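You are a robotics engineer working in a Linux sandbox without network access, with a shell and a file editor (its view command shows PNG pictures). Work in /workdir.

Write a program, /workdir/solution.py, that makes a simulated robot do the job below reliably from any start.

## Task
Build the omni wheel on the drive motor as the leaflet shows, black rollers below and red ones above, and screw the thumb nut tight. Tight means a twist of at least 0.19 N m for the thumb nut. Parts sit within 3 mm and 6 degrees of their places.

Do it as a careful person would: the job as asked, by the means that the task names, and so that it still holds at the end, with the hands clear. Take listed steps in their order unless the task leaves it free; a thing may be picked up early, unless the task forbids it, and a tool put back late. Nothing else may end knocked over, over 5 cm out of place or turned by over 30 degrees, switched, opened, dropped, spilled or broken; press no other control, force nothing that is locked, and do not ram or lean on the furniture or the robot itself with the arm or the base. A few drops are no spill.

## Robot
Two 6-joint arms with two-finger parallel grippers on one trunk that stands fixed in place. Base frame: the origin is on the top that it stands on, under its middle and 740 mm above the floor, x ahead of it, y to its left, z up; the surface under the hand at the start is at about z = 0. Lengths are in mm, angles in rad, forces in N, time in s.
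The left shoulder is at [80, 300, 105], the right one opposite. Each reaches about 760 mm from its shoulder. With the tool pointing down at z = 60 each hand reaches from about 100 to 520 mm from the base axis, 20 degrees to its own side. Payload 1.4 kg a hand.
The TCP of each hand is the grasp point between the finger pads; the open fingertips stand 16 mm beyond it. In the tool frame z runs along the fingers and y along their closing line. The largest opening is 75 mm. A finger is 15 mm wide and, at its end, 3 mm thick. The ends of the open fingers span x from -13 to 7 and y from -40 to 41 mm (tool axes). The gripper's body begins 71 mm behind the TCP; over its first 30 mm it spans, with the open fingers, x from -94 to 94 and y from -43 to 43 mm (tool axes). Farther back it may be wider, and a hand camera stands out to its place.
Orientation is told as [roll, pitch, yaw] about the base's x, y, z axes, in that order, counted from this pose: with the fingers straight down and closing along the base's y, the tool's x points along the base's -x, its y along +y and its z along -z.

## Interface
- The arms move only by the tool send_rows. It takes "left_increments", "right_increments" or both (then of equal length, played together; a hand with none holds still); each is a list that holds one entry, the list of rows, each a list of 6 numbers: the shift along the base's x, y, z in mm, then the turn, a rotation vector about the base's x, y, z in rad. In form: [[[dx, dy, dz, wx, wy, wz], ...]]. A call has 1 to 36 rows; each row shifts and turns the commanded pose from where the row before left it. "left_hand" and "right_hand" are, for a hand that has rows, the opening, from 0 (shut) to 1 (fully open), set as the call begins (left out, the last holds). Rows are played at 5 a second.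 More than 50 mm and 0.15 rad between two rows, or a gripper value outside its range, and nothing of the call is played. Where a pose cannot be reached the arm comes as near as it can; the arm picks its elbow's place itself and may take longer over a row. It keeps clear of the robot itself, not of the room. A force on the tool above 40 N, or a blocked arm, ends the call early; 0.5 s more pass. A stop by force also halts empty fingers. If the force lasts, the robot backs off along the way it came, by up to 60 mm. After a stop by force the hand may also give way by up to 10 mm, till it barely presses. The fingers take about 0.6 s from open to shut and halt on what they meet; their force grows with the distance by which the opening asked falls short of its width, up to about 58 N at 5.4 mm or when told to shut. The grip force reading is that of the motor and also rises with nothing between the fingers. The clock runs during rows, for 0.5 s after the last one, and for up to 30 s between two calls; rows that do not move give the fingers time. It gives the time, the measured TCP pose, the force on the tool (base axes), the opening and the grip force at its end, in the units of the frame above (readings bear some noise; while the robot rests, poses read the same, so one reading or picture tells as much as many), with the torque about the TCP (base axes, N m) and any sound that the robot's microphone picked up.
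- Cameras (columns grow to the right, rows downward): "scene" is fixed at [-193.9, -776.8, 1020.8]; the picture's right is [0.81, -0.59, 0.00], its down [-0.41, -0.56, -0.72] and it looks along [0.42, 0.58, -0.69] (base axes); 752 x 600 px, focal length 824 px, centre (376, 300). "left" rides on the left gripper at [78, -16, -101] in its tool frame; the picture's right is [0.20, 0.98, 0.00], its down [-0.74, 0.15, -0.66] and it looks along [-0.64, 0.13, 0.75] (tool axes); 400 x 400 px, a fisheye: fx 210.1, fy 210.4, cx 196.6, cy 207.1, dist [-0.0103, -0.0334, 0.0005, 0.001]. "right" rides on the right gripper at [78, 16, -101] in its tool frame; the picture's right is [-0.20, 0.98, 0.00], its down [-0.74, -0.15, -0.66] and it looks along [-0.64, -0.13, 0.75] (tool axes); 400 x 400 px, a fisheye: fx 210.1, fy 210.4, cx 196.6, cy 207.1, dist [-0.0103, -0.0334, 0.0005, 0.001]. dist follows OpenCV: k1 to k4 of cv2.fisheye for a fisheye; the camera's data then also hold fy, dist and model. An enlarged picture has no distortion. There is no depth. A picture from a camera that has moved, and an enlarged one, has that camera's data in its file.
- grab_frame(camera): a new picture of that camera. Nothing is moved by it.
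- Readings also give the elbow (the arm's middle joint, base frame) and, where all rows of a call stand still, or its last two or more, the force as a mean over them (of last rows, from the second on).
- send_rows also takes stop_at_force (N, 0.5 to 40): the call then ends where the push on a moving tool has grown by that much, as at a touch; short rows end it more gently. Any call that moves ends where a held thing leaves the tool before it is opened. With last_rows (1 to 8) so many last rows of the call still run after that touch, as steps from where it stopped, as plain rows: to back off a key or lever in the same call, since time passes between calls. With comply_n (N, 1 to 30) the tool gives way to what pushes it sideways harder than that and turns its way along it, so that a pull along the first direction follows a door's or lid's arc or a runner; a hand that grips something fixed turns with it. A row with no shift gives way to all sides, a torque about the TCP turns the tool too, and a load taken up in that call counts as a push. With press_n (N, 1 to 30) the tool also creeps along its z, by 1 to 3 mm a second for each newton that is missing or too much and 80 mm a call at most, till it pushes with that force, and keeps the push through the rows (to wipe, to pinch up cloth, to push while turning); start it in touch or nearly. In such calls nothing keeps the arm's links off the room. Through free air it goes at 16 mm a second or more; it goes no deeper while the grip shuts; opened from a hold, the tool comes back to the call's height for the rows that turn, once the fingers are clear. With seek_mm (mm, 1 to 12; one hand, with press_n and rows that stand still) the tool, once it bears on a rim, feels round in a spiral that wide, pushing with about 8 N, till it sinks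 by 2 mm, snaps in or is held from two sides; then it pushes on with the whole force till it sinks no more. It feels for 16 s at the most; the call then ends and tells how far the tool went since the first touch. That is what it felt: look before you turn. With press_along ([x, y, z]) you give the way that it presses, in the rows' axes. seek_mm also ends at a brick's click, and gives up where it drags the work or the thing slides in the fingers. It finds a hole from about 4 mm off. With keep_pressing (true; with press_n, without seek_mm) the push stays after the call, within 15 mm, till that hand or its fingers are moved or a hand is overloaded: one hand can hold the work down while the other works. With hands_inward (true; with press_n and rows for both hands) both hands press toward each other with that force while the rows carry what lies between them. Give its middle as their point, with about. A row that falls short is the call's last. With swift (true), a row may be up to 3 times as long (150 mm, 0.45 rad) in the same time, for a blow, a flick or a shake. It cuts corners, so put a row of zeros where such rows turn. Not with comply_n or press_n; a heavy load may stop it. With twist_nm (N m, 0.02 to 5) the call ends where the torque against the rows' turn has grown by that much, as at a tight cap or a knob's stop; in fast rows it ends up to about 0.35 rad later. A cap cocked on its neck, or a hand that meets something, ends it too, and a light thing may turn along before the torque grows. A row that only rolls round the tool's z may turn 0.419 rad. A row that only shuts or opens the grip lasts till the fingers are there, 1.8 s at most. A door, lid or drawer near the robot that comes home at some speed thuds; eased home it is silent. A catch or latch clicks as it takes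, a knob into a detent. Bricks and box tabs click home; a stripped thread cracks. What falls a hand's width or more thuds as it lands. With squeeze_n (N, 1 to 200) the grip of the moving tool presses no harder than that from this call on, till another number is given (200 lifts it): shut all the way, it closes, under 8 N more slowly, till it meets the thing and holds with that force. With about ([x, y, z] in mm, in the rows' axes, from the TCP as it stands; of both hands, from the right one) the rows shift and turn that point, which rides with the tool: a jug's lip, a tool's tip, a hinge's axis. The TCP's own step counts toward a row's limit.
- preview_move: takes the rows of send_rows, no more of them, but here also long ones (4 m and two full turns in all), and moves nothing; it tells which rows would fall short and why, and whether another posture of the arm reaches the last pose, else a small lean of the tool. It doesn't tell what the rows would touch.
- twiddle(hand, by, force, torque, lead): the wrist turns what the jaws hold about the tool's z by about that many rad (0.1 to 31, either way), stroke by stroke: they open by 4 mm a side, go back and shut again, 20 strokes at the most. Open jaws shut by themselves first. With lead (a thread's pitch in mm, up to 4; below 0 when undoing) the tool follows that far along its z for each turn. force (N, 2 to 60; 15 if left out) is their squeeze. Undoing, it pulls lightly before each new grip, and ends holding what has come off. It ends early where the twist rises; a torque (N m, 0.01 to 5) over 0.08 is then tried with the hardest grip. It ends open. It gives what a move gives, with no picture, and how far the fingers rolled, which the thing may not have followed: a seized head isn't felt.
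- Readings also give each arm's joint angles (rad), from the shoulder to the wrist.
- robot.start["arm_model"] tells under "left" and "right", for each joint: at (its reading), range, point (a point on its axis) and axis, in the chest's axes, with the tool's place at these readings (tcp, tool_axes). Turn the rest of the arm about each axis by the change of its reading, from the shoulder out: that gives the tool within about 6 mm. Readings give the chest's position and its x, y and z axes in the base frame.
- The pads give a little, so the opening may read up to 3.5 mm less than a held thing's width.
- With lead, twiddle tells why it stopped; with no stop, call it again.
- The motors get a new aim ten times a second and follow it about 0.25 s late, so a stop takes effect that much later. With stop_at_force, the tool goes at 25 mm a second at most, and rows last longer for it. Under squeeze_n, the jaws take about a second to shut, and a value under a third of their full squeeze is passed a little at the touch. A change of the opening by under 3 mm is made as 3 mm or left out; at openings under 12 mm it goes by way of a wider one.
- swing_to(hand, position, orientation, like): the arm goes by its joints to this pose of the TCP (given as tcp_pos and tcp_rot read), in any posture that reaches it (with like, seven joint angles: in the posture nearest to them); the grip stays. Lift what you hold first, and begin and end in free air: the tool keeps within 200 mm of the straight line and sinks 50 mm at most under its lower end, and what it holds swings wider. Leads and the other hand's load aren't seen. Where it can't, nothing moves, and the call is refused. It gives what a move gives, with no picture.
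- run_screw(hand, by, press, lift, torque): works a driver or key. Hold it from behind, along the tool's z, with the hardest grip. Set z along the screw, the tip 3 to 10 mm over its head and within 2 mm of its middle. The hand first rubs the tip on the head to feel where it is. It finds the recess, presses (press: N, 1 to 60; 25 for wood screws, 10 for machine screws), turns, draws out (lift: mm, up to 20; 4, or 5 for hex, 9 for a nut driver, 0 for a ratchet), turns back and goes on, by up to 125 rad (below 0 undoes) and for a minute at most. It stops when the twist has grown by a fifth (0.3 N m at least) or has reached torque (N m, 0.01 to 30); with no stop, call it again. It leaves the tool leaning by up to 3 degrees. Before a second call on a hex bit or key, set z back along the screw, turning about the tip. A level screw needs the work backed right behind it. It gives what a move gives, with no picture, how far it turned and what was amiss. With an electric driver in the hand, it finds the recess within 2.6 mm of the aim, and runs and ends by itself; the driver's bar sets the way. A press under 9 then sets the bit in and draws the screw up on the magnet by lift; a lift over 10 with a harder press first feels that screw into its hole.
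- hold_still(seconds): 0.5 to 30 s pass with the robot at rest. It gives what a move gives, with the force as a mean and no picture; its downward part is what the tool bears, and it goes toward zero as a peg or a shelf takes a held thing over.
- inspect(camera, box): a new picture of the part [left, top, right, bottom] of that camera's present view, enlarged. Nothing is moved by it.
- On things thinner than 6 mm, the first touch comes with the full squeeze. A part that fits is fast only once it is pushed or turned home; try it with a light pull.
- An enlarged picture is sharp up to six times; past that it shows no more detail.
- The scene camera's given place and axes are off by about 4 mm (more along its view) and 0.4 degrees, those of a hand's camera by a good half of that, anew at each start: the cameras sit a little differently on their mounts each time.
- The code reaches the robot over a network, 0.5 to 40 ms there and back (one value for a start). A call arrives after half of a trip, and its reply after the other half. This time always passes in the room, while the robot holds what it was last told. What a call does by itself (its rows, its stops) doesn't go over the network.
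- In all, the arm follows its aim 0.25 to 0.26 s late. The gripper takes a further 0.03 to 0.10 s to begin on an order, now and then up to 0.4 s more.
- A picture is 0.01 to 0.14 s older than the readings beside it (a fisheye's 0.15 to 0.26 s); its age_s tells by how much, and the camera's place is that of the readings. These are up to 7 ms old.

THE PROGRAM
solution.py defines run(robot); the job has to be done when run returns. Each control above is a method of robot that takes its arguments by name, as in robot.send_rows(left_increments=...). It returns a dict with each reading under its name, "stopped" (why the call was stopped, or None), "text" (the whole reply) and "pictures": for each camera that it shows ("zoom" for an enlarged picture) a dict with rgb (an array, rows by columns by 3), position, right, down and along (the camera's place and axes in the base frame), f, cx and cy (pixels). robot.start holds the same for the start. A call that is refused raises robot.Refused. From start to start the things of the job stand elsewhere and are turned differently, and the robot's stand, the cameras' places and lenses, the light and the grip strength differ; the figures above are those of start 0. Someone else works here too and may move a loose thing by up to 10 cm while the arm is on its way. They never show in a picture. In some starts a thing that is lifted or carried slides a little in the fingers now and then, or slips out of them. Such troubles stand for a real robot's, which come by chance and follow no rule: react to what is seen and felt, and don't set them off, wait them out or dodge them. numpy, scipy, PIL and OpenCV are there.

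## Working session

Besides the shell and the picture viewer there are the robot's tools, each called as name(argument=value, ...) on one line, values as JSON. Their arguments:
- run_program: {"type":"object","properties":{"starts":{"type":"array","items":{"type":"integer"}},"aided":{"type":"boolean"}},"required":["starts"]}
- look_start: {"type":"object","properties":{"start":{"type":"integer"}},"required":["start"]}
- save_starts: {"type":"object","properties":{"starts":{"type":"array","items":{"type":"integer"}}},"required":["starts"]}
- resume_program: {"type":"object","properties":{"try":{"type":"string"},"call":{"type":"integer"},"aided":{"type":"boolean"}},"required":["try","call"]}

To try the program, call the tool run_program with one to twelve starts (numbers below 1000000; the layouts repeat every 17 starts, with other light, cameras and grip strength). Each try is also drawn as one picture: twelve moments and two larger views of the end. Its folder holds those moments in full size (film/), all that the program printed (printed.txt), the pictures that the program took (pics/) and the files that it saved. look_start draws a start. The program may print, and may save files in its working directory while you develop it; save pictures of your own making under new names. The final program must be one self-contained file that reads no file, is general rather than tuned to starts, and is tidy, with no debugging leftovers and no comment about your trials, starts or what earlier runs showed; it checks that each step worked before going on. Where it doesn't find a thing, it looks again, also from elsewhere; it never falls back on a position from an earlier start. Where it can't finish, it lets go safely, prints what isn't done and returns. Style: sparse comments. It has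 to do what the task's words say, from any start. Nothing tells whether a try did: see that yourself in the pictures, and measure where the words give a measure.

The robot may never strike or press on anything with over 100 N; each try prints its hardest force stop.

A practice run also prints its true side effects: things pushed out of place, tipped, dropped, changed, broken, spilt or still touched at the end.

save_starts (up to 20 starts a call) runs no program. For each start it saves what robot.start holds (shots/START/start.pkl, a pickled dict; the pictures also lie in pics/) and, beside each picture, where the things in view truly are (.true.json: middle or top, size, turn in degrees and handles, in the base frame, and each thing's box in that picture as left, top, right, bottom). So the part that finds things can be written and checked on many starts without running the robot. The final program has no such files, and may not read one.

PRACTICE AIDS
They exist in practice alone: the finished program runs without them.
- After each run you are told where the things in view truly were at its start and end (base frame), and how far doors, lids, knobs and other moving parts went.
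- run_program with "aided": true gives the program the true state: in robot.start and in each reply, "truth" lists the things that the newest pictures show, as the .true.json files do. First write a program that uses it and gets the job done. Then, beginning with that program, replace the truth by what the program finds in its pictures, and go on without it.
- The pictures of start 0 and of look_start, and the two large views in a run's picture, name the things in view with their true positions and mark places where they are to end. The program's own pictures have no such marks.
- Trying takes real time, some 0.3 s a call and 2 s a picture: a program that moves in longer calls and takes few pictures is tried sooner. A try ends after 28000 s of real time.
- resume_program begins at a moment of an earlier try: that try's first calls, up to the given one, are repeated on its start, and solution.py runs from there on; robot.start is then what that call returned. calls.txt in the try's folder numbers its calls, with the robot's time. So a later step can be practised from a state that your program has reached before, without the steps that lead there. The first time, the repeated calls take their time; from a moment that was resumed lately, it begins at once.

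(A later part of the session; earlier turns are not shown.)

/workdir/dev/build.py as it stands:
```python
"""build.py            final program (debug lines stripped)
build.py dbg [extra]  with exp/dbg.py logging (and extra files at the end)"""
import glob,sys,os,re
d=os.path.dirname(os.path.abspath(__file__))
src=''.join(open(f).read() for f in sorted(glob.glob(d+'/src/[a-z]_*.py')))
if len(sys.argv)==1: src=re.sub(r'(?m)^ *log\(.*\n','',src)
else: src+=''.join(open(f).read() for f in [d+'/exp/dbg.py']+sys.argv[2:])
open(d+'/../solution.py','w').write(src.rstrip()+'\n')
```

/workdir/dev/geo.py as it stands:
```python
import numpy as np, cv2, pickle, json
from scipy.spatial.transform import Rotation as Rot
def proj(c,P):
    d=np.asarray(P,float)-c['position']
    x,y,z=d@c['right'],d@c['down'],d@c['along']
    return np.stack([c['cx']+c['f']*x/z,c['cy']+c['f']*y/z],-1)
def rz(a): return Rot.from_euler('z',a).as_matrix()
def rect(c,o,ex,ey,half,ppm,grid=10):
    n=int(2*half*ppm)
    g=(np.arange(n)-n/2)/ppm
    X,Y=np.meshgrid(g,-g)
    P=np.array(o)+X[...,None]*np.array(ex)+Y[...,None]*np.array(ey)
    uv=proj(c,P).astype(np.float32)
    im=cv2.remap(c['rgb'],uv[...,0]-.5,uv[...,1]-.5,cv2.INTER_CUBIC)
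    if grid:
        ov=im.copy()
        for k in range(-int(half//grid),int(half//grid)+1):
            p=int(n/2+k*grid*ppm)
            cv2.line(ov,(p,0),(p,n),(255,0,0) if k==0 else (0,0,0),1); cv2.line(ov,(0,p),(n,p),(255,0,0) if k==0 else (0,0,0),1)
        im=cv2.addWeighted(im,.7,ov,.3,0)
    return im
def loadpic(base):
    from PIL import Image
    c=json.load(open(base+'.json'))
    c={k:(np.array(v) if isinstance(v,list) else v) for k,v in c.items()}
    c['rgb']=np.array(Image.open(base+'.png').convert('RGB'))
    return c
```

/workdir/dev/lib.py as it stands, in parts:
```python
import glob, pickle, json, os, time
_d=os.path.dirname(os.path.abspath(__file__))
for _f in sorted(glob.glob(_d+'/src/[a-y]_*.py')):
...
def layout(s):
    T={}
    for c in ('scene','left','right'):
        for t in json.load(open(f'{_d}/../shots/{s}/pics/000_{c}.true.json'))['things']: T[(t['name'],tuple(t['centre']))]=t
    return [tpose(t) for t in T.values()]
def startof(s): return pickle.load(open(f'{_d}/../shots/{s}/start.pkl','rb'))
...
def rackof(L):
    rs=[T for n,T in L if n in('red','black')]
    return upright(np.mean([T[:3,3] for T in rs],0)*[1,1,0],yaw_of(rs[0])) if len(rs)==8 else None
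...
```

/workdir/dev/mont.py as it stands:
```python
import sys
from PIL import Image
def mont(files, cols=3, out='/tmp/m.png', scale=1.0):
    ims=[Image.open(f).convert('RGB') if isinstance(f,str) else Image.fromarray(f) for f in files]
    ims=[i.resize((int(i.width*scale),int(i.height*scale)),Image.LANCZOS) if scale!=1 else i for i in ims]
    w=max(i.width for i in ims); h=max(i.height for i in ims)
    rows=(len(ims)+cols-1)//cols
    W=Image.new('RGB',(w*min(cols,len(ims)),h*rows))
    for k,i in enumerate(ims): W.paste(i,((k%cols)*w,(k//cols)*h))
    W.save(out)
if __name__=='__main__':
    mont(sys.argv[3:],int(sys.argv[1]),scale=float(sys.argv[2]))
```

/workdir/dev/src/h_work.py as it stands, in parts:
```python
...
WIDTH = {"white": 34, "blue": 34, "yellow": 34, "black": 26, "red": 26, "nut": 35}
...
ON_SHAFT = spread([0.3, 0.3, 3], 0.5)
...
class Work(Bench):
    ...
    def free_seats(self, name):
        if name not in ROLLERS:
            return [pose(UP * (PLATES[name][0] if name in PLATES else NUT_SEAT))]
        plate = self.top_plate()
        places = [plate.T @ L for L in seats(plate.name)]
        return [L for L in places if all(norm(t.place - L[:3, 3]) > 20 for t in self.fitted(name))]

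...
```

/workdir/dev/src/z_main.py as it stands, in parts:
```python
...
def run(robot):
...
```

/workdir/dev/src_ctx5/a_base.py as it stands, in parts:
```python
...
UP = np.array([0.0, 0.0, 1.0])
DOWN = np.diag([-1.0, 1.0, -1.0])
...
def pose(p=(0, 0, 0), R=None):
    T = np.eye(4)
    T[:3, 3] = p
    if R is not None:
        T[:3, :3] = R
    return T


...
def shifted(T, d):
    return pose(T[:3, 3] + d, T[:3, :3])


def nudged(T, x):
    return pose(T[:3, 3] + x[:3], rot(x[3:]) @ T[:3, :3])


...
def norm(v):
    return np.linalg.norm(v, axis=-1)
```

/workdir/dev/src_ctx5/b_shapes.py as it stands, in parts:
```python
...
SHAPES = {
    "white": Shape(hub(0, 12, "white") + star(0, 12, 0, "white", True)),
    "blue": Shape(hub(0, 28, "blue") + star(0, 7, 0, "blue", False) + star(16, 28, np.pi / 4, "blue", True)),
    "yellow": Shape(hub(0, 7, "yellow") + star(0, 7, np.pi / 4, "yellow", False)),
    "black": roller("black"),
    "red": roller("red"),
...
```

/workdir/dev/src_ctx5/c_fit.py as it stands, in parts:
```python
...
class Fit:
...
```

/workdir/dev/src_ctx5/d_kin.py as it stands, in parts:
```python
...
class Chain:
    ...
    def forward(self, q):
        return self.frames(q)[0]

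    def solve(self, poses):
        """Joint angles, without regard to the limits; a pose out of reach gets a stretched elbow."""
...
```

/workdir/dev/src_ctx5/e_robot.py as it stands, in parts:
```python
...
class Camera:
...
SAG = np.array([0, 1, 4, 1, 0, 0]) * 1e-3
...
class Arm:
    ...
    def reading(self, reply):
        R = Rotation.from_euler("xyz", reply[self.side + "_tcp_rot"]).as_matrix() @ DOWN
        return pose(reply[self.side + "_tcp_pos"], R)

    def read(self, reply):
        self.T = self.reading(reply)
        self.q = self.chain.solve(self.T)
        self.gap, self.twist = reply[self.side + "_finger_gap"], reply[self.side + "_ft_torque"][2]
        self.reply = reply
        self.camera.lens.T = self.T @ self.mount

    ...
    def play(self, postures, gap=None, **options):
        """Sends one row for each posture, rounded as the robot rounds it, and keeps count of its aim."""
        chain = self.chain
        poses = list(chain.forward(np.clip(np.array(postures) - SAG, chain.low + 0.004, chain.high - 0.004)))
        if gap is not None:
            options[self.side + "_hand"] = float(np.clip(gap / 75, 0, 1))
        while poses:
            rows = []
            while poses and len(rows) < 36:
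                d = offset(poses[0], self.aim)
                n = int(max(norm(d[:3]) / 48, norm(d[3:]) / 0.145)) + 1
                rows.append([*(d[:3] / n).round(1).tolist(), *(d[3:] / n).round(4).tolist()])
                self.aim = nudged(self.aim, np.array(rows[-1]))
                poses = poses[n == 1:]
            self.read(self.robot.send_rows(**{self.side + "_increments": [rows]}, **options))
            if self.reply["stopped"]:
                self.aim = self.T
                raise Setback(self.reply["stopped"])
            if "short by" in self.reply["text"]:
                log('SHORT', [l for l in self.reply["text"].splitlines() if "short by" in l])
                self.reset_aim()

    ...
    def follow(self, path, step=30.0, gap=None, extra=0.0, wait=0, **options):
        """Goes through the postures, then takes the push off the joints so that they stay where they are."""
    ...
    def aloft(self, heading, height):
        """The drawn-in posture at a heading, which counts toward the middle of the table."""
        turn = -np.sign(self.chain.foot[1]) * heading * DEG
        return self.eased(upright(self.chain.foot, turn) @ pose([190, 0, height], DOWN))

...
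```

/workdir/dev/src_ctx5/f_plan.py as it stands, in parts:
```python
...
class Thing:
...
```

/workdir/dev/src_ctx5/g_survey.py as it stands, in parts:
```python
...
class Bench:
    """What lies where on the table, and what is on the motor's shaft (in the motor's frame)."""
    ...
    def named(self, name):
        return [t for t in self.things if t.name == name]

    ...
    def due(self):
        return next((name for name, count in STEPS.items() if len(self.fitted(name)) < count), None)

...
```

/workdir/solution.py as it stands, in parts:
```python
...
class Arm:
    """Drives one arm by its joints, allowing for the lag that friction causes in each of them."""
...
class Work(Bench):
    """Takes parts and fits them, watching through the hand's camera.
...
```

```bash
cd /workdir/dev; cat > mock.py <<'EOF'
# control-flow check with a perfect robot and perfect sight:  python3 mock.py START [skip]
import sys,glob,os
exec(open('lib.py').read().replace("os.path.dirname(os.path.abspath(__file__))","'/workdir/dev'"))
exec(open('src/z_main.py').read())
s=int(sys.argv[1]); W=[None]; NZ=[136.]; CALLS=collections.Counter()
class R:
    class Refused(Exception): pass
    def __init__(r):
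        r.start=startof(s); r.now=dict(r.start); r.aim={}
    def show(r,side,T):
        r.now[side+'_tcp_pos']=T[:3,3].tolist(); r.now[side+'_tcp_rot']=Rotation.from_matrix(T[:3,:3]@DOWN).as_euler('xyz').tolist()
        r.now['stopped']=None; r.now['text']=''; return dict(r.now)
    def send_rows(r,**k):
        CALLS['rows']+=1
        side='left' if 'left_increments' in k else 'right'; arm=W[0].arms[side=='right']
        T=r.aim.get(side,arm.reading(r.start)); rows=k[side+'_increments'][0]; assert 1<=len(rows)<=36
        CALLS['t']+=.2*len(rows)+.5
        for x in rows:
            assert norm(x[:3])<=50 and norm(x[3:])<=.15; T=nudged(T,np.array(x))
        r.aim[side]=T
        if side+'_hand' in k:
            g=75*k[side+'_hand']; r.now[side+'_finger_gap']=g or WIDTH[W[0].due() or 'nut']
        r.now[side+'_ft_torque']=[0,0,.5 if NZ[0]<128 and r.now[side+'_finger_gap']<40 else .1]
        return r.show(side,arm.chain.forward(arm.chain.solve(T)+SAG))
    def swing_to(r,hand,position,orientation,like):
        CALLS['swing']+=1; r.aim[hand]=W[0].arms[hand=='right'].T; return r.show(hand,r.aim[hand])
def whole(self): CALLS['pic']+=1; return self.lens
Camera.whole=whole; Camera.zoom=lambda self,P,m=0: whole(self)
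def fit(views,parts,T,prior=None,*a):
    if prior is not None and prior[1] is ON_SHAFT:
        NZ[0]=max(NZ[0]-.5,127.5); T=shifted(T,(NZ[0]-T[2,3])*UP)
    return Fit(T,.9,300)
def lock_on(view,name,starts,*a): return Fit(starts[0],.9,300)
hunt=lambda *a,**k: []
def begin(self):
    W[0]=self; L=layout(s)
    for a in self.arms: a.follow([a.aloft(-25,320)])
    for n,T in L:
        if n=='motor': self.motor=T
        elif n in SHAPES: self.things.append(Thing(n,T))
    if not self.named('rack'): self.things.append(Thing('rack',rackof(L)))
    if not self.named('leaflet'): self.things.append(Thing('leaflet',pose([2000,0,0])))
    if len(sys.argv)>2:
        while self.due()!=sys.argv[2]:
            n=self.due(); self.wheel.append(Thing(n,self.free_seats(n)[0])); self.things.remove(self.named(n)[0])
Bench.begin=begin; Bench.survey=lambda self: None
if os.environ.get('V'):
    def log(*a): print(*a)
run(R()); print(s,dict(CALLS))
EOF
time python3 mock.py 0; time python3 mock.py 10; V=1 python3 mock.py 15 nut | tail -40
```

```text
The wheel is built and the nut is tight.
0 {'rows': 286, 't': 631.5999999999988, 'swing': 31, 'pic': 231}
The wheel is built and the nut is tight.
10 {'rows': 283, 't': 650.0999999999983, 'swing': 33, 'pic': 233}
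twist 0.5 0.1 [ -6.8  -18.89  17.98 -18.01 -14.85 -17.8 ]
twist 0.6 0.1 [ -6.9  -19.02  18.22 -18.23 -14.92 -17.93]
twist 0.7 0.1 [ -6.8  -18.98  18.1  -18.07 -14.89 -17.88]
twist 0.7999999999999999 0.1 [ -6.81 -18.95  18.01 -18.   -14.83 -17.83]
twist 0.8999999999999999 0.1 [ -7.01 -19.    18.06 -18.12 -15.05 -18.04]
twist 0.9999999999999999 0.1 [ -6.93  18.94 -17.94  17.98 -14.9  -17.96]
twist 1.0999999999999999 0.1 [ -6.91  18.88 -17.99  18.12 -14.91 -17.97]
twist 1.2 0.1 [ -6.89  19.21 -18.25  18.04 -14.94 -17.94]
twist 1.3 0.1 [ -6.96  18.78 -17.81  18.02 -14.96 -18.02]
twist 1.4000000000000001 0.1 [ -6.9   19.11 -18.13  18.03 -14.99 -17.92]
twist 1.5000000000000002 0.1 [ -6.89  19.21 -18.16  17.88 -14.95 -17.93]
twist 1.6000000000000003 0.1 [ -6.89  18.96 -17.75  17.77 -14.98 -17.93]
twist 1.7000000000000004 0.1 [ -6.79  18.84 -17.6   17.67 -14.88 -17.77]
twist 1.8000000000000005 0.1 [ -6.82  18.87 -17.85  17.9  -14.89 -17.87]
LIES nut [ 0.  0. -1.  0.  0.  0.] 0.9 z 128.0 yaw 49.00000000000001
stroke 128.0 0.6666666666666666 [ 0.29 -0.24 -4.47  0.34  0.33  0.  ]
twist 0.1 0.1 [ -6.94 -19.24  18.56 -18.34 -14.95 -17.97]
twist 0.2 0.1 [ -6.84 -19.07  18.2  -18.04 -14.97 -17.84]
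twist 0.30000000000000004 0.1 [ -6.77 -18.95  18.02 -17.95 -14.86 -17.74]
twist 0.4 0.1 [ -6.98 -19.22  18.49 -18.33 -14.99 -17.98]
twist 0.5 0.1 [ -6.83 -18.93  18.04 -18.05 -14.97 -17.86]
twist 0.6 0.1 [ -6.88 -18.98  18.12 -18.12 -14.89 -17.93]
twist 0.7 0.1 [ -6.82 -18.99  18.11 -18.07 -14.93 -17.85]
twist 0.7999999999999999 0.1 [ -6.82 -19.04  18.18 -18.16 -14.88 -17.92]
twist 0.8999999999999999 0.1 [ -7.   -18.96  17.97 -18.01 -15.01 -18.04]
twist 0.9999999999999999 0.1 [ -6.95  18.93 -17.91  17.96 -14.94 -17.94]
twist 1.0999999999999999 0.1 [ -6.92  18.87 -17.97  18.11 -14.95 -17.94]
twist 1.2 0.1 [ -6.91  19.2  -18.23  18.04 -14.98 -17.91]
twist 1.3 0.1 [ -6.79  19.02 -18.14  18.08 -14.88 -17.83]
twist 1.4000000000000001 0.1 [ -6.9   19.02 -17.96  17.88 -14.97 -17.91]
twist 1.5000000000000002 0.1 [ -6.91  19.21 -18.14  17.88 -15.   -17.9 ]
twist 1.6000000000000003 0.1 [ -6.89  18.86 -17.56  17.61 -14.97 -17.91]
twist 1.7000000000000004 0.1 [ -6.79  18.72 -17.38  17.49 -14.88 -17.75]
twist 1.8000000000000005 0.1 [ -6.84  18.86 -17.81  17.88 -14.95 -17.85]
LIES nut [ 0.  0. -1.  0.  0.  0.] 0.9 z 127.5 yaw 49.00000000000001
stroke 127.5 0.6666666666666666 [ 0.29 -0.24 -4.47  0.34  0.33  0.  ]
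twist 0.1 0.5 [ -6.96 -19.17  18.4  -18.2  -15.01 -17.95]
twist 0.65 0.5 [ -6.95 -19.14  18.18 -18.07 -14.99 -17.97]
The wheel is built and the nut is tight.
15 {'rows': 143, 't': 287.7000000000002, 'swing': 5, 'pic': 53}
real	0m22.346s
user	0m22.678s
sys	0m0.156s

real	0m21.267s
user	0m21.644s
sys	0m0.096s
```

```bash
cd /workdir/dev; cat >> exp/dbg.py <<'EOF'
_play0=Arm.play; _P=[0]
def _play(self,*a,**k):
    _P[0]+=1
    if _P[0]+_N[0]>1150: raise KeyboardInterrupt('budget')
    _play0(self,*a,**k)
Arm.play=_play
_add0=Work.add
def _add(self,name):
    log('ADD',name,'call',_P[0]+_N[0],'t',self.arm.reply['time'],'cpu',time.process_time()); _add0(self,name)
Work.add=_add
EOF
sed -i "s/raise KeyboardInterrupt('budget')/raise RuntimeError('budget')/" exp/dbg.py; python3 build.py dbg; python3 -c "import ast;ast.parse(open('../solution.py').read())"
```

```text
(no output)
```

run_program(starts=[54,55,56,57,59,60,61,62,63,64,65,66], aided=true)

```text
start 54: the program ran to its end; ended at 866 s after 674 calls; force stops 0; side effects: none; picture: runs/021_start54/film.png
truly, at the start (base frame, mm): drive motor middle [304.0, -117.0, 72.0], turned 18.0 degrees; white star plate middle [299.0, 98.0, 15.0], turned 91.0 degrees; blue star plate middle [344.0, 333.0, 21.0], turned 33.0 degrees; yellow star plate middle [445.0, 77.0, 18.0], turned -97.0 degrees; black roller middle [173.0, -302.0, 22.0], turned -74.0 degrees; black roller middle [246.0, -374.0, 22.0], turned -74.0 degrees; black roller middle [269.0, -274.0, 22.0], turned -74.0 degrees; black roller middle [342.0, -346.0, 22.0], turned -74.0 degrees; red roller middle [198.0, -388.0, 22.0], turned -74.0 degrees; red roller middle [221.0, -288.0, 22.0], turned -74.0 degrees; red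 roller middle [294.0, -360.0, 22.0], turned -74.0 degrees; red roller middle [317.0, -260.0, 22.0], turned -74.0 degrees; thumb nut middle [550.0, -341.0, 8.0], turned -131.0 degrees; round block middle [402.0, 281.0, 7.0], turned -104.0 degrees; roller rack middle [258.0, -324.0, 13.0], turned -74.0 degrees; round block middle [330.0, 145.0, 7.0], turned -94.0 degrees
truly, at the end (base frame, mm): drive motor middle [304.0, -117.0, 72.0], turned 18.0 degrees; white star plate middle [304.0, -117.0, 86.0], turned 18.0 degrees; blue star plate middle [304.0, -117.0, 106.0], turned -73.0 degrees; yellow star plate middle [303.0, -117.0, 124.0], turned -73.0 degrees; black roller middle [348.0, -103.0, 89.0], turned -72.0 degrees; black roller middle [260.0, -131.0, 89.0], turned 108.0 degrees; black roller middle [318.0, -160.0, 89.0], turned -162.0 degrees; black roller middle [290.0, -73.0, 89.0], turned 17.0 degrees; red roller middle [344.0, -138.0, 117.0], turned 63.0 degrees; red roller middle [282.0, -157.0, 117.0], turned -28.0 degrees; red roller middle [325.0, -76.0, 117.0], turned -27.0 degrees; red roller middle [263.0, -95.0, 117.0], turned -118.0 degrees; thumb nut middle [304.0, -117.0, 135.0], turned -20.0 degrees; roller rack middle [260.0, -324.0, 13.0], turned -74.0 degrees; round block middle [402.0, 281.0, 7.0], turned -104.0 degrees; round block middle [330.0, 145.0, 7.0], turned -94.0 degrees
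The wheel is built and the nut is tight.

start 55: the program ran to its end; ended at 990 s after 797 calls; force stops 0; side effects: none; picture: runs/021_start55/film.png
truly, at the start (base frame, mm): drive motor middle [318.0, 1.0, 72.0], turned 115.0 degrees; white star plate middle [183.0, -111.0, 6.0], turned 69.0 degrees; blue star plate middle [-150.0, 103.0, 24.0], turned 131.0 degrees; yellow star plate middle [173.0, 175.0, 18.0], turned -59.0 degrees; black roller middle [332.0, -287.0, 22.0], turned -20.0 degrees; black roller middle [434.0, -270.0, 22.0], turned -20.0 degrees; black roller middle [366.0, -193.0, 22.0], turned -20.0 degrees; black roller middle [468.0, -176.0, 22.0], turned -20.0 degrees; red roller middle [417.0, -317.0, 22.0], turned -20.0 degrees; red roller middle [349.0, -240.0, 22.0], turned -20.0 degrees; red roller middle [451.0, -223.0, 22.0], turned -20.0 degrees; red roller middle [383.0, -146.0, 22.0], turned -20.0 degrees; thumb nut middle [471.0, -55.0, 8.0], turned 11.0 degrees; wheel leaflet middle [404.0, 284.0, 133.0], turned -44.0 degrees; roller rack middle [400.0, -231.0, 13.0], turned -20.0 degrees; round block middle [173.0, 175.0, 7.0], turned -59.0 degrees
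truly, at the end (base frame, mm): drive motor middle [318.0, 1.0, 72.0], turned 115.0 degrees; white star plate middle [318.0, 1.0, 86.0], turned 25.0 degrees; blue star plate middle [318.0, 1.0, 106.0], turned -155.0 degrees; yellow star plate middle [318.0, 1.0, 124.0], turned -66.0 degrees; black roller middle [337.0, -41.0, 89.0], turned 26.0 degrees; black roller middle [359.0, 20.0, 89.0], turned 115.0 degrees; black roller middle [277.0, -19.0, 89.0], turned 115.0 degrees; black roller middle [298.0, 42.0, 89.0], turned 25.0 degrees; red roller middle [361.0, -15.0, 117.0], turned 70.0 degrees; red roller middle [302.0, -42.0, 117.0], turned -21.0 degrees; red roller middle [334.0, 43.0, 117.0], turned -20.0 degrees; red roller middle [275.0, 17.0, 117.0], turned 70.0 degrees; thumb nut middle [318.0, 1.0, 135.0], turned 97.0 degrees; wheel leaflet middle [404.0, 284.0, 133.0], turned -44.0 degrees; round block middle [177.0, 177.0, 7.0], turned -59.0 degrees; roller rack middle [399.0, -234.0, 13.0], turned -19.0 degrees
Setback: the motor lies elsewhere
Setback: the blue lies elsewhere
The wheel is built and the nut is tight.

start 56: the program ran to its end; ended at 934 s after 717 calls; force stops 0; side effects: none; picture: runs/021_start56/film.png
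truly, at the start (base frame, mm): drive motor middle [370.0, -104.0, 72.0], turned -84.0 degrees; white star plate middle [140.0, -36.0, 6.0], turned 113.0 degrees; blue star plate middle [263.0, 366.0, 23.0], turned -50.0 degrees; yellow star plate middle [412.0, 167.0, 18.0], turned -63.0 degrees; black roller middle [227.0, -261.0, 22.0], turned -88.0 degrees; black roller middle [280.0, -350.0, 22.0], turned -88.0 degrees; black roller middle [327.0, -258.0, 22.0], turned -88.0 degrees; black roller middle [380.0, -347.0, 22.0], turned -88.0 degrees; red roller middle [230.0, -351.0, 22.0], turned -88.0 degrees; red roller middle [277.0, -260.0, 22.0], turned -88.0 degrees; red roller middle [330.0, -348.0, 22.0], turned -88.0 degrees; red roller middle [377.0, -257.0, 22.0], turned -88.0 degrees; thumb nut middle [432.0, 48.0, 8.0], turned 113.0 degrees; roller rack middle [304.0, -304.0, 13.0], turned -88.0 degrees; round block middle [412.0, 167.0, 7.0], turned -63.0 degrees; round block middle [227.0, 319.0, 7.0], turned -109.0 degrees
truly, at the end (base frame, mm): drive motor middle [370.0, -104.0, 72.0], turned -84.0 degrees; white star plate middle [370.0, -104.0, 86.0], turned 5.0 degrees; blue star plate middle [370.0, -104.0, 106.0], turned -175.0 degrees; yellow star plate middle [370.0, -104.0, 124.0], turned -175.0 degrees; black roller middle [374.0, -150.0, 89.0], turned 5.0 degrees; black roller middle [366.0, -58.0, 89.0], turned 5.0 degrees; black roller middle [324.0, -108.0, 89.0], turned -85.0 degrees; black roller middle [416.0, -101.0, 89.0], turned 95.0 degrees; red roller middle [341.0, -140.0, 117.0], turned -40.0 degrees; red roller middle [405.0, -133.0, 117.0], turned -130.0 degrees; red roller middle [400.0, -69.0, 117.0], turned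 -40.0 degrees; red roller middle [335.0, -75.0, 117.0], turned -130.0 degrees; thumb nut middle [370.0, -104.0, 135.0], turned -157.0 degrees; round block middle [227.0, 319.0, 7.0], turned -109.0 degrees; roller rack middle [303.0, -304.0, 13.0], turned -89.0 degrees; round block middle [260.0, 140.0, 7.0], turned -90.0 degrees
Setback: the yellow lies elsewhere
Setback: the nut lies elsewhere
The wheel is built and the nut is tight.

start 57: the program ran to its end; ended at 880 s after 698 calls; force stops 0; side effects: none; picture: runs/021_start57/film.png
truly, at the start (base frame, mm): drive motor middle [348.0, 47.0, 72.0], turned -4.0 degrees; white star plate middle [179.0, 155.0, 6.0], turned -174.0 degrees; blue star plate middle [454.0, 469.0, 14.0], turned -84.0 degrees; yellow star plate middle [433.0, 202.0, 18.0], turned -72.0 degrees; black roller middle [243.0, -96.0, 22.0], turned -93.0 degrees; black roller middle [288.0, -188.0, 22.0], turned -93.0 degrees; black roller middle [343.0, -101.0, 22.0], turned -93.0 degrees; black roller middle [388.0, -193.0, 22.0], turned -93.0 degrees; red roller middle [238.0, -186.0, 22.0], turned -93.0 degrees; red roller middle [293.0, -98.0, 22.0], turned -93.0 degrees; red roller middle [338.0, -191.0, 22.0], turned -93.0 degrees; red roller middle [393.0, -103.0, 22.0], turned -93.0 degrees; thumb nut middle [489.0, -21.0, 8.0], turned -109.0 degrees; round block middle [433.0, 202.0, 7.0], turned -72.0 degrees; round block middle [310.0, 240.0, 7.0], turned -90.0 degrees; round block middle [367.0, 417.0, 7.0], turned -73.0 degrees
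truly, at the end (base frame, mm): drive motor middle [348.0, 47.0, 72.0], turned -4.0 degrees; white star plate middle [348.0, 47.0, 86.0], turned 176.0 degrees; blue star plate middle [348.0, 47.0, 106.0], turned 176.0 degrees; yellow star plate middle [348.0, 47.0, 124.0], turned -5.0 degrees; black roller middle [345.0, 1.0, 89.0], turned -4.0 degrees; black roller middle [394.0, 44.0, 89.0], turned -94.0 degrees; black roller middle [302.0, 50.0, 89.0], turned -94.0 degrees; black roller middle [350.0, 93.0, 89.0], turned -4.0 degrees; red roller middle [382.0, 77.0, 117.0], turned -49.0 degrees; red roller middle [313.0, 17.0, 117.0], turned -49.0 degrees; red roller middle [378.0, 12.0, 117.0], turned -139.0 degrees; red roller middle [318.0, 82.0, 117.0], turned -138.0 degrees; thumb nut middle [348.0, 47.0, 135.0], turned 9.0 degrees; round block middle [367.0, 417.0, 7.0], turned -73.0 degrees; round block middle [310.0, 240.0, 7.0], turned -90.0 degrees; roller rack middle [316.0, -145.0, 13.0], turned -93.0 degrees
The wheel is built and the nut is tight.

start 59: the program ran to its end; ended at 927 s after 722 calls; force stops 0; side effects: none; picture: runs/021_start59/film.png
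truly, at the start (base frame, mm): drive motor middle [338.0, -104.0, 72.0], turned 17.0 degrees; white star plate middle [154.0, -15.0, 6.0], turned -102.0 degrees; blue star plate middle [257.0, 284.0, 24.0], turned 173.0 degrees; yellow star plate middle [458.0, 207.0, 18.0], turned -79.0 degrees; black roller middle [268.0, -274.0, 22.0], turned -105.0 degrees; black roller middle [293.0, -374.0, 22.0], turned -105.0 degrees; black roller middle [364.0, -300.0, 22.0], turned -105.0 degrees; black roller middle [389.0, -400.0, 22.0], turned -105.0 degrees; red roller middle [244.0, -361.0, 22.0], turned -105.0 degrees; red roller middle [316.0, -287.0, 22.0], turned -105.0 degrees; red roller middle [341.0, -387.0, 22.0], turned -105.0 degrees; red roller middle [413.0, -313.0, 22.0], turned -105.0 degrees; thumb nut middle [377.0, 34.0, 8.0], turned -171.0 degrees; roller rack middle [329.0, -337.0, 13.0], turned -105.0 degrees; round block middle [458.0, 207.0, 7.0], turned -79.0 degrees; round block middle [269.0, 236.0, 7.0], turned -58.0 degrees
truly, at the end (base frame, mm): drive motor middle [338.0, -104.0, 72.0], turned 16.0 degrees; white star plate middle [338.0, -105.0, 86.0], turned -73.0 degrees; blue star plate middle [338.0, -104.0, 106.0], turned -164.0 degrees; yellow star plate middle [338.0, -105.0, 124.0], turned -164.0 degrees; black roller middle [350.0, -148.0, 89.0], turned -163.0 degrees; black roller middle [383.0, -92.0, 89.0], turned 107.0 degrees; black roller middle [294.0, -118.0, 89.0], turned -74.0 degrees; black roller middle [325.0, -60.0, 89.0], turned 17.0 degrees; red roller middle [316.0, -145.0, 117.0], turned -29.0 degrees; red roller middle [297.0, -82.0, 117.0], turned -119.0 degrees; red roller middle [360.0, -64.0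, 117.0], turned -29.0 degrees; red roller middle [378.0, -126.0, 117.0], turned 61.0 degrees; thumb nut middle [338.0, -104.0, 135.0], turned -68.0 degrees; roller rack middle [328.0, -337.0, 13.0], turned -105.0 degrees; round block middle [270.0, 236.0, 7.0], turned -58.0 degrees; round block middle [310.0, 140.0, 7.0], turned -90.0 degrees
Setback: the white needs another hold
The wheel is built and the nut is tight.

start 60: the program ran to its end; ended at 957 s after 746 calls; force stops 0; side effects: none; picture: runs/021_start60/film.png
truly, at the start (base frame, mm): drive motor middle [364.0, 22.0, 72.0], turned -72.0 degrees; white star plate middle [273.0, 182.0, 14.0], turned 102.0 degrees; blue star plate middle [206.0, 479.0, 14.0], turned 134.0 degrees; yellow star plate middle [433.0, 226.0, 18.0], turned -67.0 degrees; black roller middle [251.0, -253.0, 22.0], turned -57.0 degrees; black roller middle [342.0, -302.0, 22.0], turned -57.0 degrees; black roller middle [335.0, -199.0, 22.0], turned -57.0 degrees; black roller middle [426.0, -247.0, 22.0], turned -57.0 degrees; red roller middle [300.0, -329.0, 22.0], turned -57.0 degrees; red roller middle [293.0, -226.0, 22.0], turned -57.0 degrees; red roller middle [384.0, -274.0, 22.0], turned -57.0 degrees; red roller middle [377.0, -172.0, 22.0], turned -57.0 degrees; thumb nut middle [485.0, 40.0, 8.0], turned 7.0 degrees; round block middle [433.0, 226.0, 7.0], turned -67.0 degrees; roller rack middle [339.0, -250.0, 13.0], turned -57.0 degrees; round block middle [310.0, 240.0, 7.0], turned -90.0 degrees
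truly, at the end (base frame, mm): drive motor middle [364.0, 22.0, 72.0], turned -72.0 degrees; white star plate middle [364.0, 22.0, 86.0], turned 18.0 degrees; blue star plate middle [364.0, 22.0, 106.0], turned 18.0 degrees; yellow star plate middle [364.0, 22.0, 124.0], turned 18.0 degrees; black roller middle [377.0, -22.0, 89.0], turned 19.0 degrees; black roller middle [320.0, 8.0, 89.0], turned 108.0 degrees; black roller middle [350.0, 66.0, 89.0], turned 18.0 degrees; red roller middle [322.0, 42.0, 117.0], turned 63.0 degrees; red roller middle [385.0, 64.0, 117.0], turned -27.0 degrees; red roller middle [404.0, 2.0, 117.0], turned 63.0 degrees; red roller middle [342.0, -18.0, 117.0], turned 153.0 degrees; thumb nut middle [364.0, 22.0, 135.0], turned 89.0 degrees; round block middle [244.0, 399.0, 7.0], turned -111.0 degrees; roller rack middle [337.0, -251.0, 13.0], turned -57.0 degrees; round block middle [310.0, 240.0, 7.0], turned -90.0 degrees; round block middle [442.0, 222.0, 7.0], turned -68.0 degrees
Setback: the nut is out of sight
The wheel is built and the nut is tight.

start 61: the program ran to its end; ended at 966 s after 846 calls; force stops 0; side effects: none; picture: runs/021_start61/film.png
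truly, at the start (base frame, mm): drive motor middle [481.0, 47.0, 72.0], turned 103.0 degrees; white star plate middle [413.0, -182.0, 6.0], turned -49.0 degrees; blue star plate middle [694.0, 124.0, 14.0], turned 43.0 degrees; yellow star plate middle [666.0, -149.0, 18.0], turned -172.0 degrees; black roller middle [231.0, -28.0, 22.0], turned -166.0 degrees; black roller middle [155.0, -99.0, 22.0], turned -166.0 degrees; black roller middle [255.0, -125.0, 22.0], turned -166.0 degrees; black roller middle [180.0, -196.0, 22.0], turned -166.0 degrees; red roller middle [143.0, -50.0, 22.0], turned -166.0 degrees; red roller middle [243.0, -77.0, 22.0], turned -166.0 degrees; red roller middle [167.0, -147.0, 22.0], turned -166.0 degrees; red roller middle [267.0, -174.0, 22.0], turned -166.0 degrees; thumb nut middle [536.0, -201.0, 8.0], turned -72.0 degrees; wheel leaflet middle [439.0, -389.0, 133.0], turned 179.0 degrees; roller rack middle [205.0, -112.0, 13.0], turned -166.0 degrees; round block middle [666.0, -149.0, 7.0], turned -172.0 degrees
truly, at the end (base frame, mm): drive motor middle [481.0, 47.0, 72.0], turned 103.0 degrees; white star plate middle [481.0, 47.0, 86.0], turned 13.0 degrees; blue star plate middle [480.0, 47.0, 106.0], turned 12.0 degrees; yellow star plate middle [293.0, 83.0, 4.0], turned -168.0 degrees; black roller middle [470.0, 92.0, 89.0], turned 13.0 degrees; black roller middle [526.0, 58.0, 89.0], turned -77.0 degrees; black roller middle [490.0, 3.0, 89.0], turned -167.0 degrees; black roller middle [436.0, 38.0, 89.0], turned -77.0 degrees; red roller middle [506.0, 86.0, 117.0], turned -33.0 degrees; red roller middle [519.0, 23.0, 117.0], turned -123.0 degrees; red roller middle [455.0, 9.0, 117.0], turned -34.0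 degrees; red roller middle [443.0, 73.0, 117.0], turned 57.0 degrees; thumb nut middle [536.0, -201.0, 8.0], turned -72.0 degrees; wheel leaflet middle [439.0, -389.0, 133.0], turned 179.0 degrees; roller rack middle [205.0, -112.0, 13.0], turned -166.0 degrees
Setback: the yellow is out of sight
Setback: the yellow is out of sight
Setback: the yellow is out of sight
Setback: the yellow is out of sight
Setback: the yellow is out of sight
Setback: the yellow is out of sight
Setback: the yellow is out of sight
Setback: the yellow is out of sight
Not done: the nut is not tight; parts not fitted: 1 yellow, 1 nut

start 62: the program ran to its end; ended at 976 s after 756 calls; force stops 0; side effects: none; picture: runs/021_start62/film.png
truly, at the start (base frame, mm): drive motor middle [332.0, -3.0, 72.0], turned 67.0 degrees; white star plate middle [224.0, 261.0, 17.0], turned 50.0 degrees; blue star plate middle [263.0, 486.0, 14.0], turned -42.0 degrees; yellow star plate middle [421.0, 244.0, 18.0], turned -122.0 degrees; black roller middle [201.0, -155.0, 22.0], turned -88.0 degrees; black roller middle [254.0, -243.0, 22.0], turned -88.0 degrees; black roller middle [301.0, -151.0, 22.0], turned -88.0 degrees; black roller middle [353.0, -240.0, 22.0], turned -88.0 degrees; red roller middle [204.0, -245.0, 22.0], turned -88.0 degrees; red roller middle [251.0, -153.0, 22.0], turned -88.0 degrees; red roller middle [304.0, -241.0, 22.0], turned -88.0 degrees; red roller middle [351.0, -150.0, 22.0], turned -88.0 degrees; thumb nut middle [479.0, 117.0, 8.0], turned 110.0 degrees; round block middle [421.0, 244.0, 7.0], turned -122.0 degrees; round block middle [267.0, 244.0, 7.0], turned -106.0 degrees; round block middle [274.0, 392.0, 7.0], turned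 -79.0 degrees
truly, at the end (base frame, mm): drive motor middle [332.0, -3.0, 72.0], turned 67.0 degrees; white star plate middle [332.0, -3.0, 86.0], turned -24.0 degrees; blue star plate middle [332.0, -3.0, 106.0], turned 156.0 degrees; yellow star plate middle [332.0, -3.0, 124.0], turned 155.0 degrees; black roller middle [374.0, -22.0, 89.0], turned -114.0 degrees; black roller middle [350.0, 39.0, 89.0], turned -25.0 degrees; black roller middle [313.0, -45.0, 89.0], turned 156.0 degrees; black roller middle [290.0, 15.0, 89.0], turned 66.0 degrees; red roller middle [375.0, 12.0, 117.0], turned -70.0 degrees; red roller middle [316.0, 40.0, 117.0], turned -159.0 degrees; red roller middle [348.0, -46.0, 117.0], turned 20.0 degrees; red roller middle [289.0, -19.0, 117.0], turned -69.0 degrees; thumb nut middle [332.0, -3.0, 135.0], turned -161.0 degrees; round block middle [274.0, 392.0, 7.0], turned -79.0 degrees; round block middle [268.0, 243.0, 7.0], turned -106.0 degrees; roller rack middle [276.0, -197.0, 13.0], turned -88.0 degrees
Setback: the nut does not go on the shaft
The wheel is built and the nut is tight.

start 63: the program ran to its end; ended at 874 s after 705 calls; force stops 0; side effects: none; picture: runs/021_start63/film.png
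truly, at the start (base frame, mm): drive motor middle [346.0, -3.0, 72.0], turned 58.0 degrees; white star plate middle [330.0, 167.0, 19.0], turned -92.0 degrees; blue star plate middle [306.0, 385.0, 24.0], turned -6.0 degrees; yellow star plate middle [470.0, 249.0, 18.0], turned -97.0 degrees; black roller middle [316.0, -188.0, 22.0], turned -107.0 degrees; black roller middle [337.0, -289.0, 22.0], turned -107.0 degrees; black roller middle [411.0, -217.0, 22.0], turned -107.0 degrees; black roller middle [433.0, -318.0, 22.0], turned -107.0 degrees; red roller middle [290.0, -274.0, 22.0], turned -107.0 degrees; red roller middle [364.0, -203.0, 22.0], turned -107.0 degrees; red roller middle [385.0, -303.0, 22.0], turned -107.0 degrees; red roller middle [459.0, -232.0, 22.0], turned -107.0 degrees; thumb nut middle [497.0, 109.0, 8.0], turned 38.0 degrees; roller rack middle [375.0, -253.0, 13.0], turned -107.0 degrees; round block middle [470.0, 249.0, 7.0], turned -97.0 degrees; round block middle [341.0, 198.0, 7.0], turned -82.0 degrees
truly, at the end (base frame, mm): drive motor middle [346.0, -3.0, 72.0], turned 58.0 degrees; white star plate middle [346.0, -3.0, 86.0], turned -123.0 degrees; blue star plate middle [346.0, -3.0, 106.0], turned -123.0 degrees; yellow star plate middle [346.0, -3.0, 124.0], turned 148.0 degrees; black roller middle [371.0, 37.0, 89.0], turned 147.0 degrees; black roller middle [322.0, -42.0, 89.0], turned -33.0 degrees; black roller middle [307.0, 22.0, 89.0], turned -122.0 degrees; black roller middle [384.0, -28.0, 89.0], turned -122.0 degrees; red roller middle [301.0, -13.0, 117.0], turned -78.0 degrees; red roller middle [391.0, 7.0, 117.0], turned -78.0 degrees; red roller middle [356.0, -47.0, 117.0], turned -168.0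 degrees; red roller middle [336.0, 42.0, 117.0], turned -167.0 degrees; thumb nut middle [346.0, -3.0, 135.0], turned 123.0 degrees; round block middle [259.0, 367.0, 7.0], turned -124.0 degrees; roller rack middle [378.0, -254.0, 13.0], turned -107.0 degrees; round block middle [342.0, 198.0, 7.0], turned -82.0 degrees
The wheel is built and the nut is tight.

start 64: the program ran to its end; ended at 970 s after 787 calls; force stops 0; side effects: none; picture: runs/021_start64/film.png
truly, at the start (base frame, mm): drive motor middle [273.0, -50.0, 72.0], turned 90.0 degrees; white star plate middle [189.0, 310.0, 6.0], turned -174.0 degrees; blue star plate middle [455.0, 383.0, 23.0], turned -82.0 degrees; yellow star plate middle [368.0, 198.0, 18.0], turned -91.0 degrees; black roller middle [259.0, -200.0, 22.0], turned -111.0 degrees; black roller middle [274.0, -302.0, 22.0], turned -111.0 degrees; black roller middle [352.0, -236.0, 22.0], turned -111.0 degrees; black roller middle [367.0, -337.0, 22.0], turned -111.0 degrees; red roller middle [227.0, -284.0, 22.0], turned -111.0 degrees; red roller middle [306.0, -218.0, 22.0], turned -111.0 degrees; red roller middle [320.0, -320.0, 22.0], turned -111.0 degrees; red roller middle [399.0, -253.0, 22.0], turned -111.0 degrees; thumb nut middle [411.0, -108.0, 8.0], turned -144.0 degrees; round block middle [410.0, 343.0, 7.0], turned -79.0 degrees; round block middle [368.0, 198.0, 7.0], turned -91.0 degrees; roller rack middle [313.0, -269.0, 13.0], turned -111.0 degrees
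truly, at the end (base frame, mm): drive motor middle [273.0, -50.0, 72.0], turned 90.0 degrees; white star plate middle [273.0, -50.0, 86.0], turned -1.0 degrees; blue star plate middle [273.0, -50.0, 106.0], turned 179.0 degrees; yellow star plate middle [273.0, -50.0, 124.0], turned 179.0 degrees; black roller middle [319.0, -51.0, 89.0], turned -91.0 degrees; black roller middle [273.0, -5.0, 89.0], turned -1.0 degrees; black roller middle [271.0, -96.0, 89.0], turned 179.0 degrees; black roller middle [227.0, -49.0, 89.0], turned 89.0 degrees; red roller middle [240.0, -82.0, 117.0], turned -46.0 degrees; red roller middle [240.0, -17.0, 117.0], turned -136.0 degrees; red roller middle [305.0, -18.0, 117.0], turned -46.0 degrees; red roller middle [304.0, -83.0, 117.0], turned -135.0 degrees; thumb nut middle [273.0, -50.0, 135.0], turned -125.0 degrees; roller rack middle [313.0, -268.0, 13.0], turned -111.0 degrees; round block middle [410.0, 343.0, 7.0], turned -79.0 degrees; round block middle [260.0, 190.0, 7.0], turned -90.0 degrees
Setback: the motor lies elsewhere
Setback: the blue lies elsewhere
Setback: the nut lies elsewhere
The wheel is built and the nut is tight.

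start 65: the program ran to its end; ended at 916 s after 695 calls; force stops 0; side effects: none; picture: runs/021_start65/film.png
truly, at the start (base frame, mm): drive motor middle [289.0, -93.0, 72.0], turned 15.0 degrees; white star plate middle [166.0, 99.0, 6.0], turned -153.0 degrees; blue star plate middle [227.0, 303.0, 22.0], turned 7.0 degrees; yellow star plate middle [503.0, 133.0, 18.0], turned -88.0 degrees; black roller middle [348.0, -232.0, 22.0], turned -94.0 degrees; black roller middle [391.0, -325.0, 22.0], turned -94.0 degrees; black roller middle [448.0, -239.0, 22.0], turned -94.0 degrees; black roller middle [491.0, -332.0, 22.0], turned -94.0 degrees; red roller middle [342.0, -322.0, 22.0], turned -94.0 degrees; red roller middle [398.0, -236.0, 22.0], turned -94.0 degrees; red roller middle [441.0, -329.0, 22.0], turned -94.0 degrees; red roller middle [498.0, -243.0, 22.0], turned -94.0 degrees; thumb nut middle [550.0, 32.0, 8.0], turned -90.0 degrees; roller rack middle [420.0, -282.0, 13.0], turned -94.0 degrees; round block middle [292.0, 297.0, 7.0], turned -70.0 degrees; round block middle [310.0, 140.0, 7.0], turned -90.0 degrees
truly, at the end (base frame, mm): drive motor middle [289.0, -93.0, 72.0], turned 15.0 degrees; white star plate middle [289.0, -93.0, 86.0], turned -75.0 degrees; blue star plate middle [289.0, -93.0, 106.0], turned 15.0 degrees; yellow star plate middle [289.0, -93.0, 124.0], turned -165.0 degrees; black roller middle [300.0, -137.0, 89.0], turned 15.0 degrees; black roller middle [277.0, -48.0, 89.0], turned 15.0 degrees; black roller middle [245.0, -104.0, 89.0], turned 106.0 degrees; black roller middle [333.0, -81.0, 89.0], turned 105.0 degrees; red roller middle [267.0, -133.0, 117.0],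 turned -30.0 degrees; red roller middle [250.0, -70.0, 117.0], turned -120.0 degrees; red roller middle [313.0, -53.0, 117.0], turned -30.0 degrees; red roller middle [330.0, -115.0, 117.0], turned -120.0 degrees; thumb nut middle [289.0, -93.0, 135.0], turned -83.0 degrees; round block middle [292.0, 297.0, 7.0], turned -70.0 degrees; roller rack middle [420.0, -282.0, 13.0], turned -94.0 degrees; round block middle [310.0, 140.0, 7.0], turned -90.0 degrees
The wheel is built and the nut is tight.

start 66: the program ran to its end; ended at 1160 s after 946 calls; force stops 0; side effects: none; picture: runs/021_start66/film.png
truly, at the start (base frame, mm): drive motor middle [456.0, -13.0, 72.0], turned 49.0 degrees; white star plate middle [143.0, 29.0, 6.0], turned -11.0 degrees; blue star plate middle [420.0, 429.0, 23.0], turned 174.0 degrees; yellow star plate middle [452.0, 205.0, 18.0], turned -81.0 degrees; black roller middle [392.0, -170.0, 22.0], turned -97.0 degrees; black roller middle [431.0, -266.0, 22.0], turned -97.0 degrees; black roller middle [492.0, -182.0, 22.0], turned -97.0 degrees; black roller middle [531.0, -278.0, 22.0], turned -97.0 degrees; red roller middle [382.0, -260.0, 22.0], turned -97.0 degrees; red roller middle [442.0, -176.0, 22.0], turned -97.0 degrees; red roller middle [481.0, -272.0, 22.0], turned -97.0 degrees; red roller middle [541.0, -188.0, 22.0], turned -97.0 degrees; thumb nut middle [278.0, 35.0, 8.0], turned -143.0 degrees; round block middle [310.0, 240.0, 7.0], turned -90.0 degrees; round block middle [452.0, 205.0, 7.0], turned -81.0 degrees; roller rack middle [462.0, -224.0, 13.0], turned -97.0 degrees
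truly, at the end (base frame, mm): drive motor middle [456.0, -13.0, 72.0], turned 49.0 degrees; white star plate middle [456.0, -13.0, 86.0], turned -41.0 degrees; blue star plate middle [456.0, -13.0, 106.0], turned 139.0 degrees; yellow star plate middle [456.0, -13.0, 124.0], turned -131.0 degrees; black roller middle [486.0, 21.0, 89.0], turned -41.0 degrees; black roller middle [491.0, -44.0, 89.0], turned -131.0 degrees; black roller middle [422.0, 16.0, 89.0], turned -131.0 degrees; black roller middle [425.0, -48.0, 89.0], turned 139.0 degrees; red roller middle [453.0, 33.0, 117.0], turned -176.0 degrees; red roller middle [459.0, -59.0, 117.0], turned -176.0 degrees; red roller middle [502.0, -10.0, 117.0], turned -86.0 degrees; red roller middle [410.0, -16.0, 117.0], turned -87.0 degrees; thumb nut middle [456.0, -13.0, 135.0], turned -71.0 degrees; round block middle [365.0, 428.0, 7.0], turned -99.0 degrees; round block middle [310.0, 240.0, 7.0], turned -90.0 degrees; roller rack middle [463.0, -224.0, 13.0], turned -97.0 degrees
Setback: the black lies elsewhere
Setback: the black does not get over its seat
Setback: the hand does not get to the black
Setback: the rack is not where it was
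Setback: the motor lies elsewhere
Setback: the motor lies elsewhere
The wheel is built and the nut is tight.
```

```bash
cd /workdir/dev; cp -r src src_021; grep -n "ADD\|SETBACK\|PLAN\|SHORT" ../runs/021_start61/log.txt | tail -45; n=$(grep -n "ADD yellow" ../runs/021_start61/log.txt | head -1 | cut -d: -f1); sed -n "$n,+45p" ../runs/021_start61/log.txt
```

```text
45:ADD white call 18 t 22.80 cpu 8.20
46:PLAN white 3.41 left pitch 35.00 [-6.7  0.  21.8] [ 0.  0. 80.]
106:ADD black call 73 t 81.00 cpu 14.16
107:PLAN black 3.70 left pitch 40.00 [-3.   0.   6.4] [ -0.6 -46.   88.5]
147:ADD black call 106 t 124.70 cpu 19.79
148:PLAN black 1.89 right pitch 25.00 [-6.   0.   8.2] [-46.    0.5  88.5]
190:ADD black call 141 t 167.50 cpu 24.42
191:PLAN black 1.15 left pitch 15.00 [-4.5  0.   9.1] [46.  -0.6 88.5]
233:ADD black call 176 t 217.20 cpu 28.73
234:PLAN black 0.66 left pitch 15.00 [-4.5  0.   9.1] [ 0.  46.  88.5]
274:ADD blue call 209 t 257.40 cpu 32.52
275:PLAN blue 10.48 left pitch 50.00 [-5.2 -5.2 36.1] [ 0.  0. 92.]
348:ADD red call 268 t 317.20 cpu 38.71
349:PLAN red 4.71 right pitch 45.00 [-8.5  0.   5.7] [-32.3 -32.7 116.5]
471:ADD red call 364 t 400.80 cpu 47.97
472:PLAN red 1.70 left pitch 25.00 [-6.   0.   8.2] [ 32.8 -32.3 116.5]
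520:ADD red call 404 t 454.20 cpu 53.48
521:PLAN red 0.89 left pitch 25.00 [-6.   0.   8.2] [-32.1  33.  116.5]
564:ADD red call 441 t 498.90 cpu 57.92
565:PLAN red 0.74 left pitch 5.00 [-2.9  0.   9.8] [ 32.8  32.2 116.5]
603:ADD yellow call 473 t 539.20 cpu 61.86
604:PLAN yellow 11.56 right pitch 50.00 [-5.2 -5.2 15.1] [  0.   0. 120.]
659:SETBACK the yellow is out of sight
664:ADD yellow call 525 t 545.70 cpu 67.40
723:SETBACK the yellow is out of sight
728:ADD yellow call 575 t 545.70 cpu 73.15
771:SETBACK the yellow is out of sight
776:ADD yellow call 613 t 545.70 cpu 77.72
811:SETBACK the yellow is out of sight
816:ADD yellow call 645 t 545.70 cpu 81.78
855:SETBACK the yellow is out of sight
860:ADD yellow call 680 t 545.70 cpu 86.44
911:SETBACK the yellow is out of sight
916:ADD yellow call 724 t 545.70 cpu 92.12
947:SETBACK the yellow is out of sight
952:ADD yellow call 753 t 545.70 cpu 96.32
991:SETBACK the yellow is out of sight
ADD yellow call 473 t 539.20 cpu 61.86
PLAN yellow 11.56 right pitch 50.00 [-5.2 -5.2 15.1] [  0.   0. 120.]
  fit [281] yellow s 0.88 n 472 d [-0.  -0.1  0.  -0.1 -0.  -0.1]
spot yellow 0.88 472 [ 6.5 -2.8  1.1 -0.7 -1.9  1.3]
  fit [282] yellow s 0.88 n 505 d [-0.2 -0.5  2.1 -0.1 -0.  -0. ]
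pick 20 [  5.2  -3.3 -31.1  -0.2  -2.    1.3]
  fit [283] yellow s 0.58 n 419 d [-1.7  2.1  0.3 -0.1  0.1  0.1]
pick 0 [ 0.2  2.3 -5.1  0.4 -1.  -0.1]
  fit [284] yellow s 0.57 n 426 d [-0.2 -0.2 -1.1 -0.   0.1  0.1]
pick 0 [-1.2  0.6 -6.  -0.3 -1.1  0.4]
  fit [285] yellow s 0.55 n 406 d [ 0.5  0.8  0.6 -0.1 -0.1  0. ]
pick 0 [ 0.9  1.  -3.4 -0.6 -1.9  0.5]
  fit [286] yellow s 0.57 n 415 d [-0.6 -0.9 -0.3  0.1  0.1 -0. ]
pick 0 [-0.4  0.1 -4.  -0.7 -1.8  0.9]
  fit [287] yellow s 0.56 n 413 d [-0.1  0.5 -0.1 -0.   0.   0. ]
gap 32.80 56.70
  fit [288] yellow s 0.56 n 400 d [ 0.5 -1.   0.5 -0.2  0.  -0.5]
held [-0.3  0.4  4.   1.2  1.6 -0.5] 32.80
  fit [289] motor s 0.72 n 272 d [-0.1  0.2 -0.  -0.   0.1  0.3]
spot motor 0.72 272 [ 3.5  5.8  4.2  0.3 -1.6  1.3]
  fit [290, 291] yellow s 0.49 n 656 d [ 0.2  0.2  0.1  0.2 -0.1  0.4]
  fit [290, 291] motor s 0.68 n 508 d [-0.2 -0.5  0.2 -0.3  0.   0.1]
  fit [290, 291] blue s 0.74 n 622 d [ 0.1  0.  -0.2 -0.1 -0.  -0.3]
line 13 above 24.44 miss [0.8 5.3] turn [-0.3 -1.6 -0.3]
  fit [292, 293] yellow s 0.48 n 743 d [ 0.1 -0.  -0.2 -0.1  0.1  0. ]
  fit [292, 293] motor s 0.67 n 488 d [-1.2  0.6  0.   0.   0.1  0.4]
  fit [292, 293] blue s 0.69 n 619 d [ 0.2  0.1 -0.3 -0.1 -0.  -0.4]
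line 13 above 12.97 miss [1.5 2.8] turn [ 0.4 -0.5  0.2]
  fit [294, 295] yellow s 0.49 n 723 d [ 0.6  0.4 -0.1  0.1 -0.1 -0.1]
  fit [294, 295] motor s 0.67 n 492 d [0.2 0.1 0.1 0.1 0.  0.4]
  fit [294, 295] blue s 0.69 n 601 d [ 0.2 -0.  -0.2 -0.1 -0.  -0.3]
line 13 above 14.37 miss [0.3 1.2] turn [-0.2 -0.5  0.6]
line 10 above 31.37 miss [-0.5  0.7] turn [ 0.9 -2.   0.6]
  fit [296, 297] yellow s 0.52 n 778 d [-0.2 -0.2  0.1  0.1 -0.1 -0. ]
  fit [296, 297] motor s 0.53 n 415 d [-1.   0.3  0.5  0.3  0.1  0.4]
  fit [296, 297] blue s 0.56 n 523 d [ 0.1 -0.1 -0.1 -0.1 -0.2 -0.4]
line 10 above 9.76 miss [1.2 2.7] turn [ 0.5  0.1 -0. ]
  fit [298, 299] yellow s 0.51 n 780 d [-0.3 -0.2  0.  -0.2  0.1 -0.1]
  fit [298, 299] motor s 0.55 n 389 d [-0.5  0.2  0.3  0.2  0.1  0.5]
  fit [298, 299] blue s 0.60 n 475 d [ 0.2 -0.  -0.2 -0.1 -0.1 -0.4]
line 10 above 6.79 miss [1.5 2.5] turn [ 0.4 -0.4  0.4]
  fit [300, 301] yellow s 0.51 n 791 d [ 0.2  0.2 -0.1  0.1 -0.1  0.1]
  fit [300, 301] motor s 0.51 n 403 d [-0.1 -0.3  0.1  0.1  0.2  0.3]
  fit [300, 301] blue s 0.55 n 504 d [ 0.2 -0.1 -0.1 -0.1 -0.2 -0.4]
line 10 above 8.67 miss [-0.7  0.9] turn [ 0.1  0.3 -0. ]
  fit [302, 303] yellow s 0.53 n 785 d [ 0.1 -0.1  0.  -0.   0.   0. ]
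```

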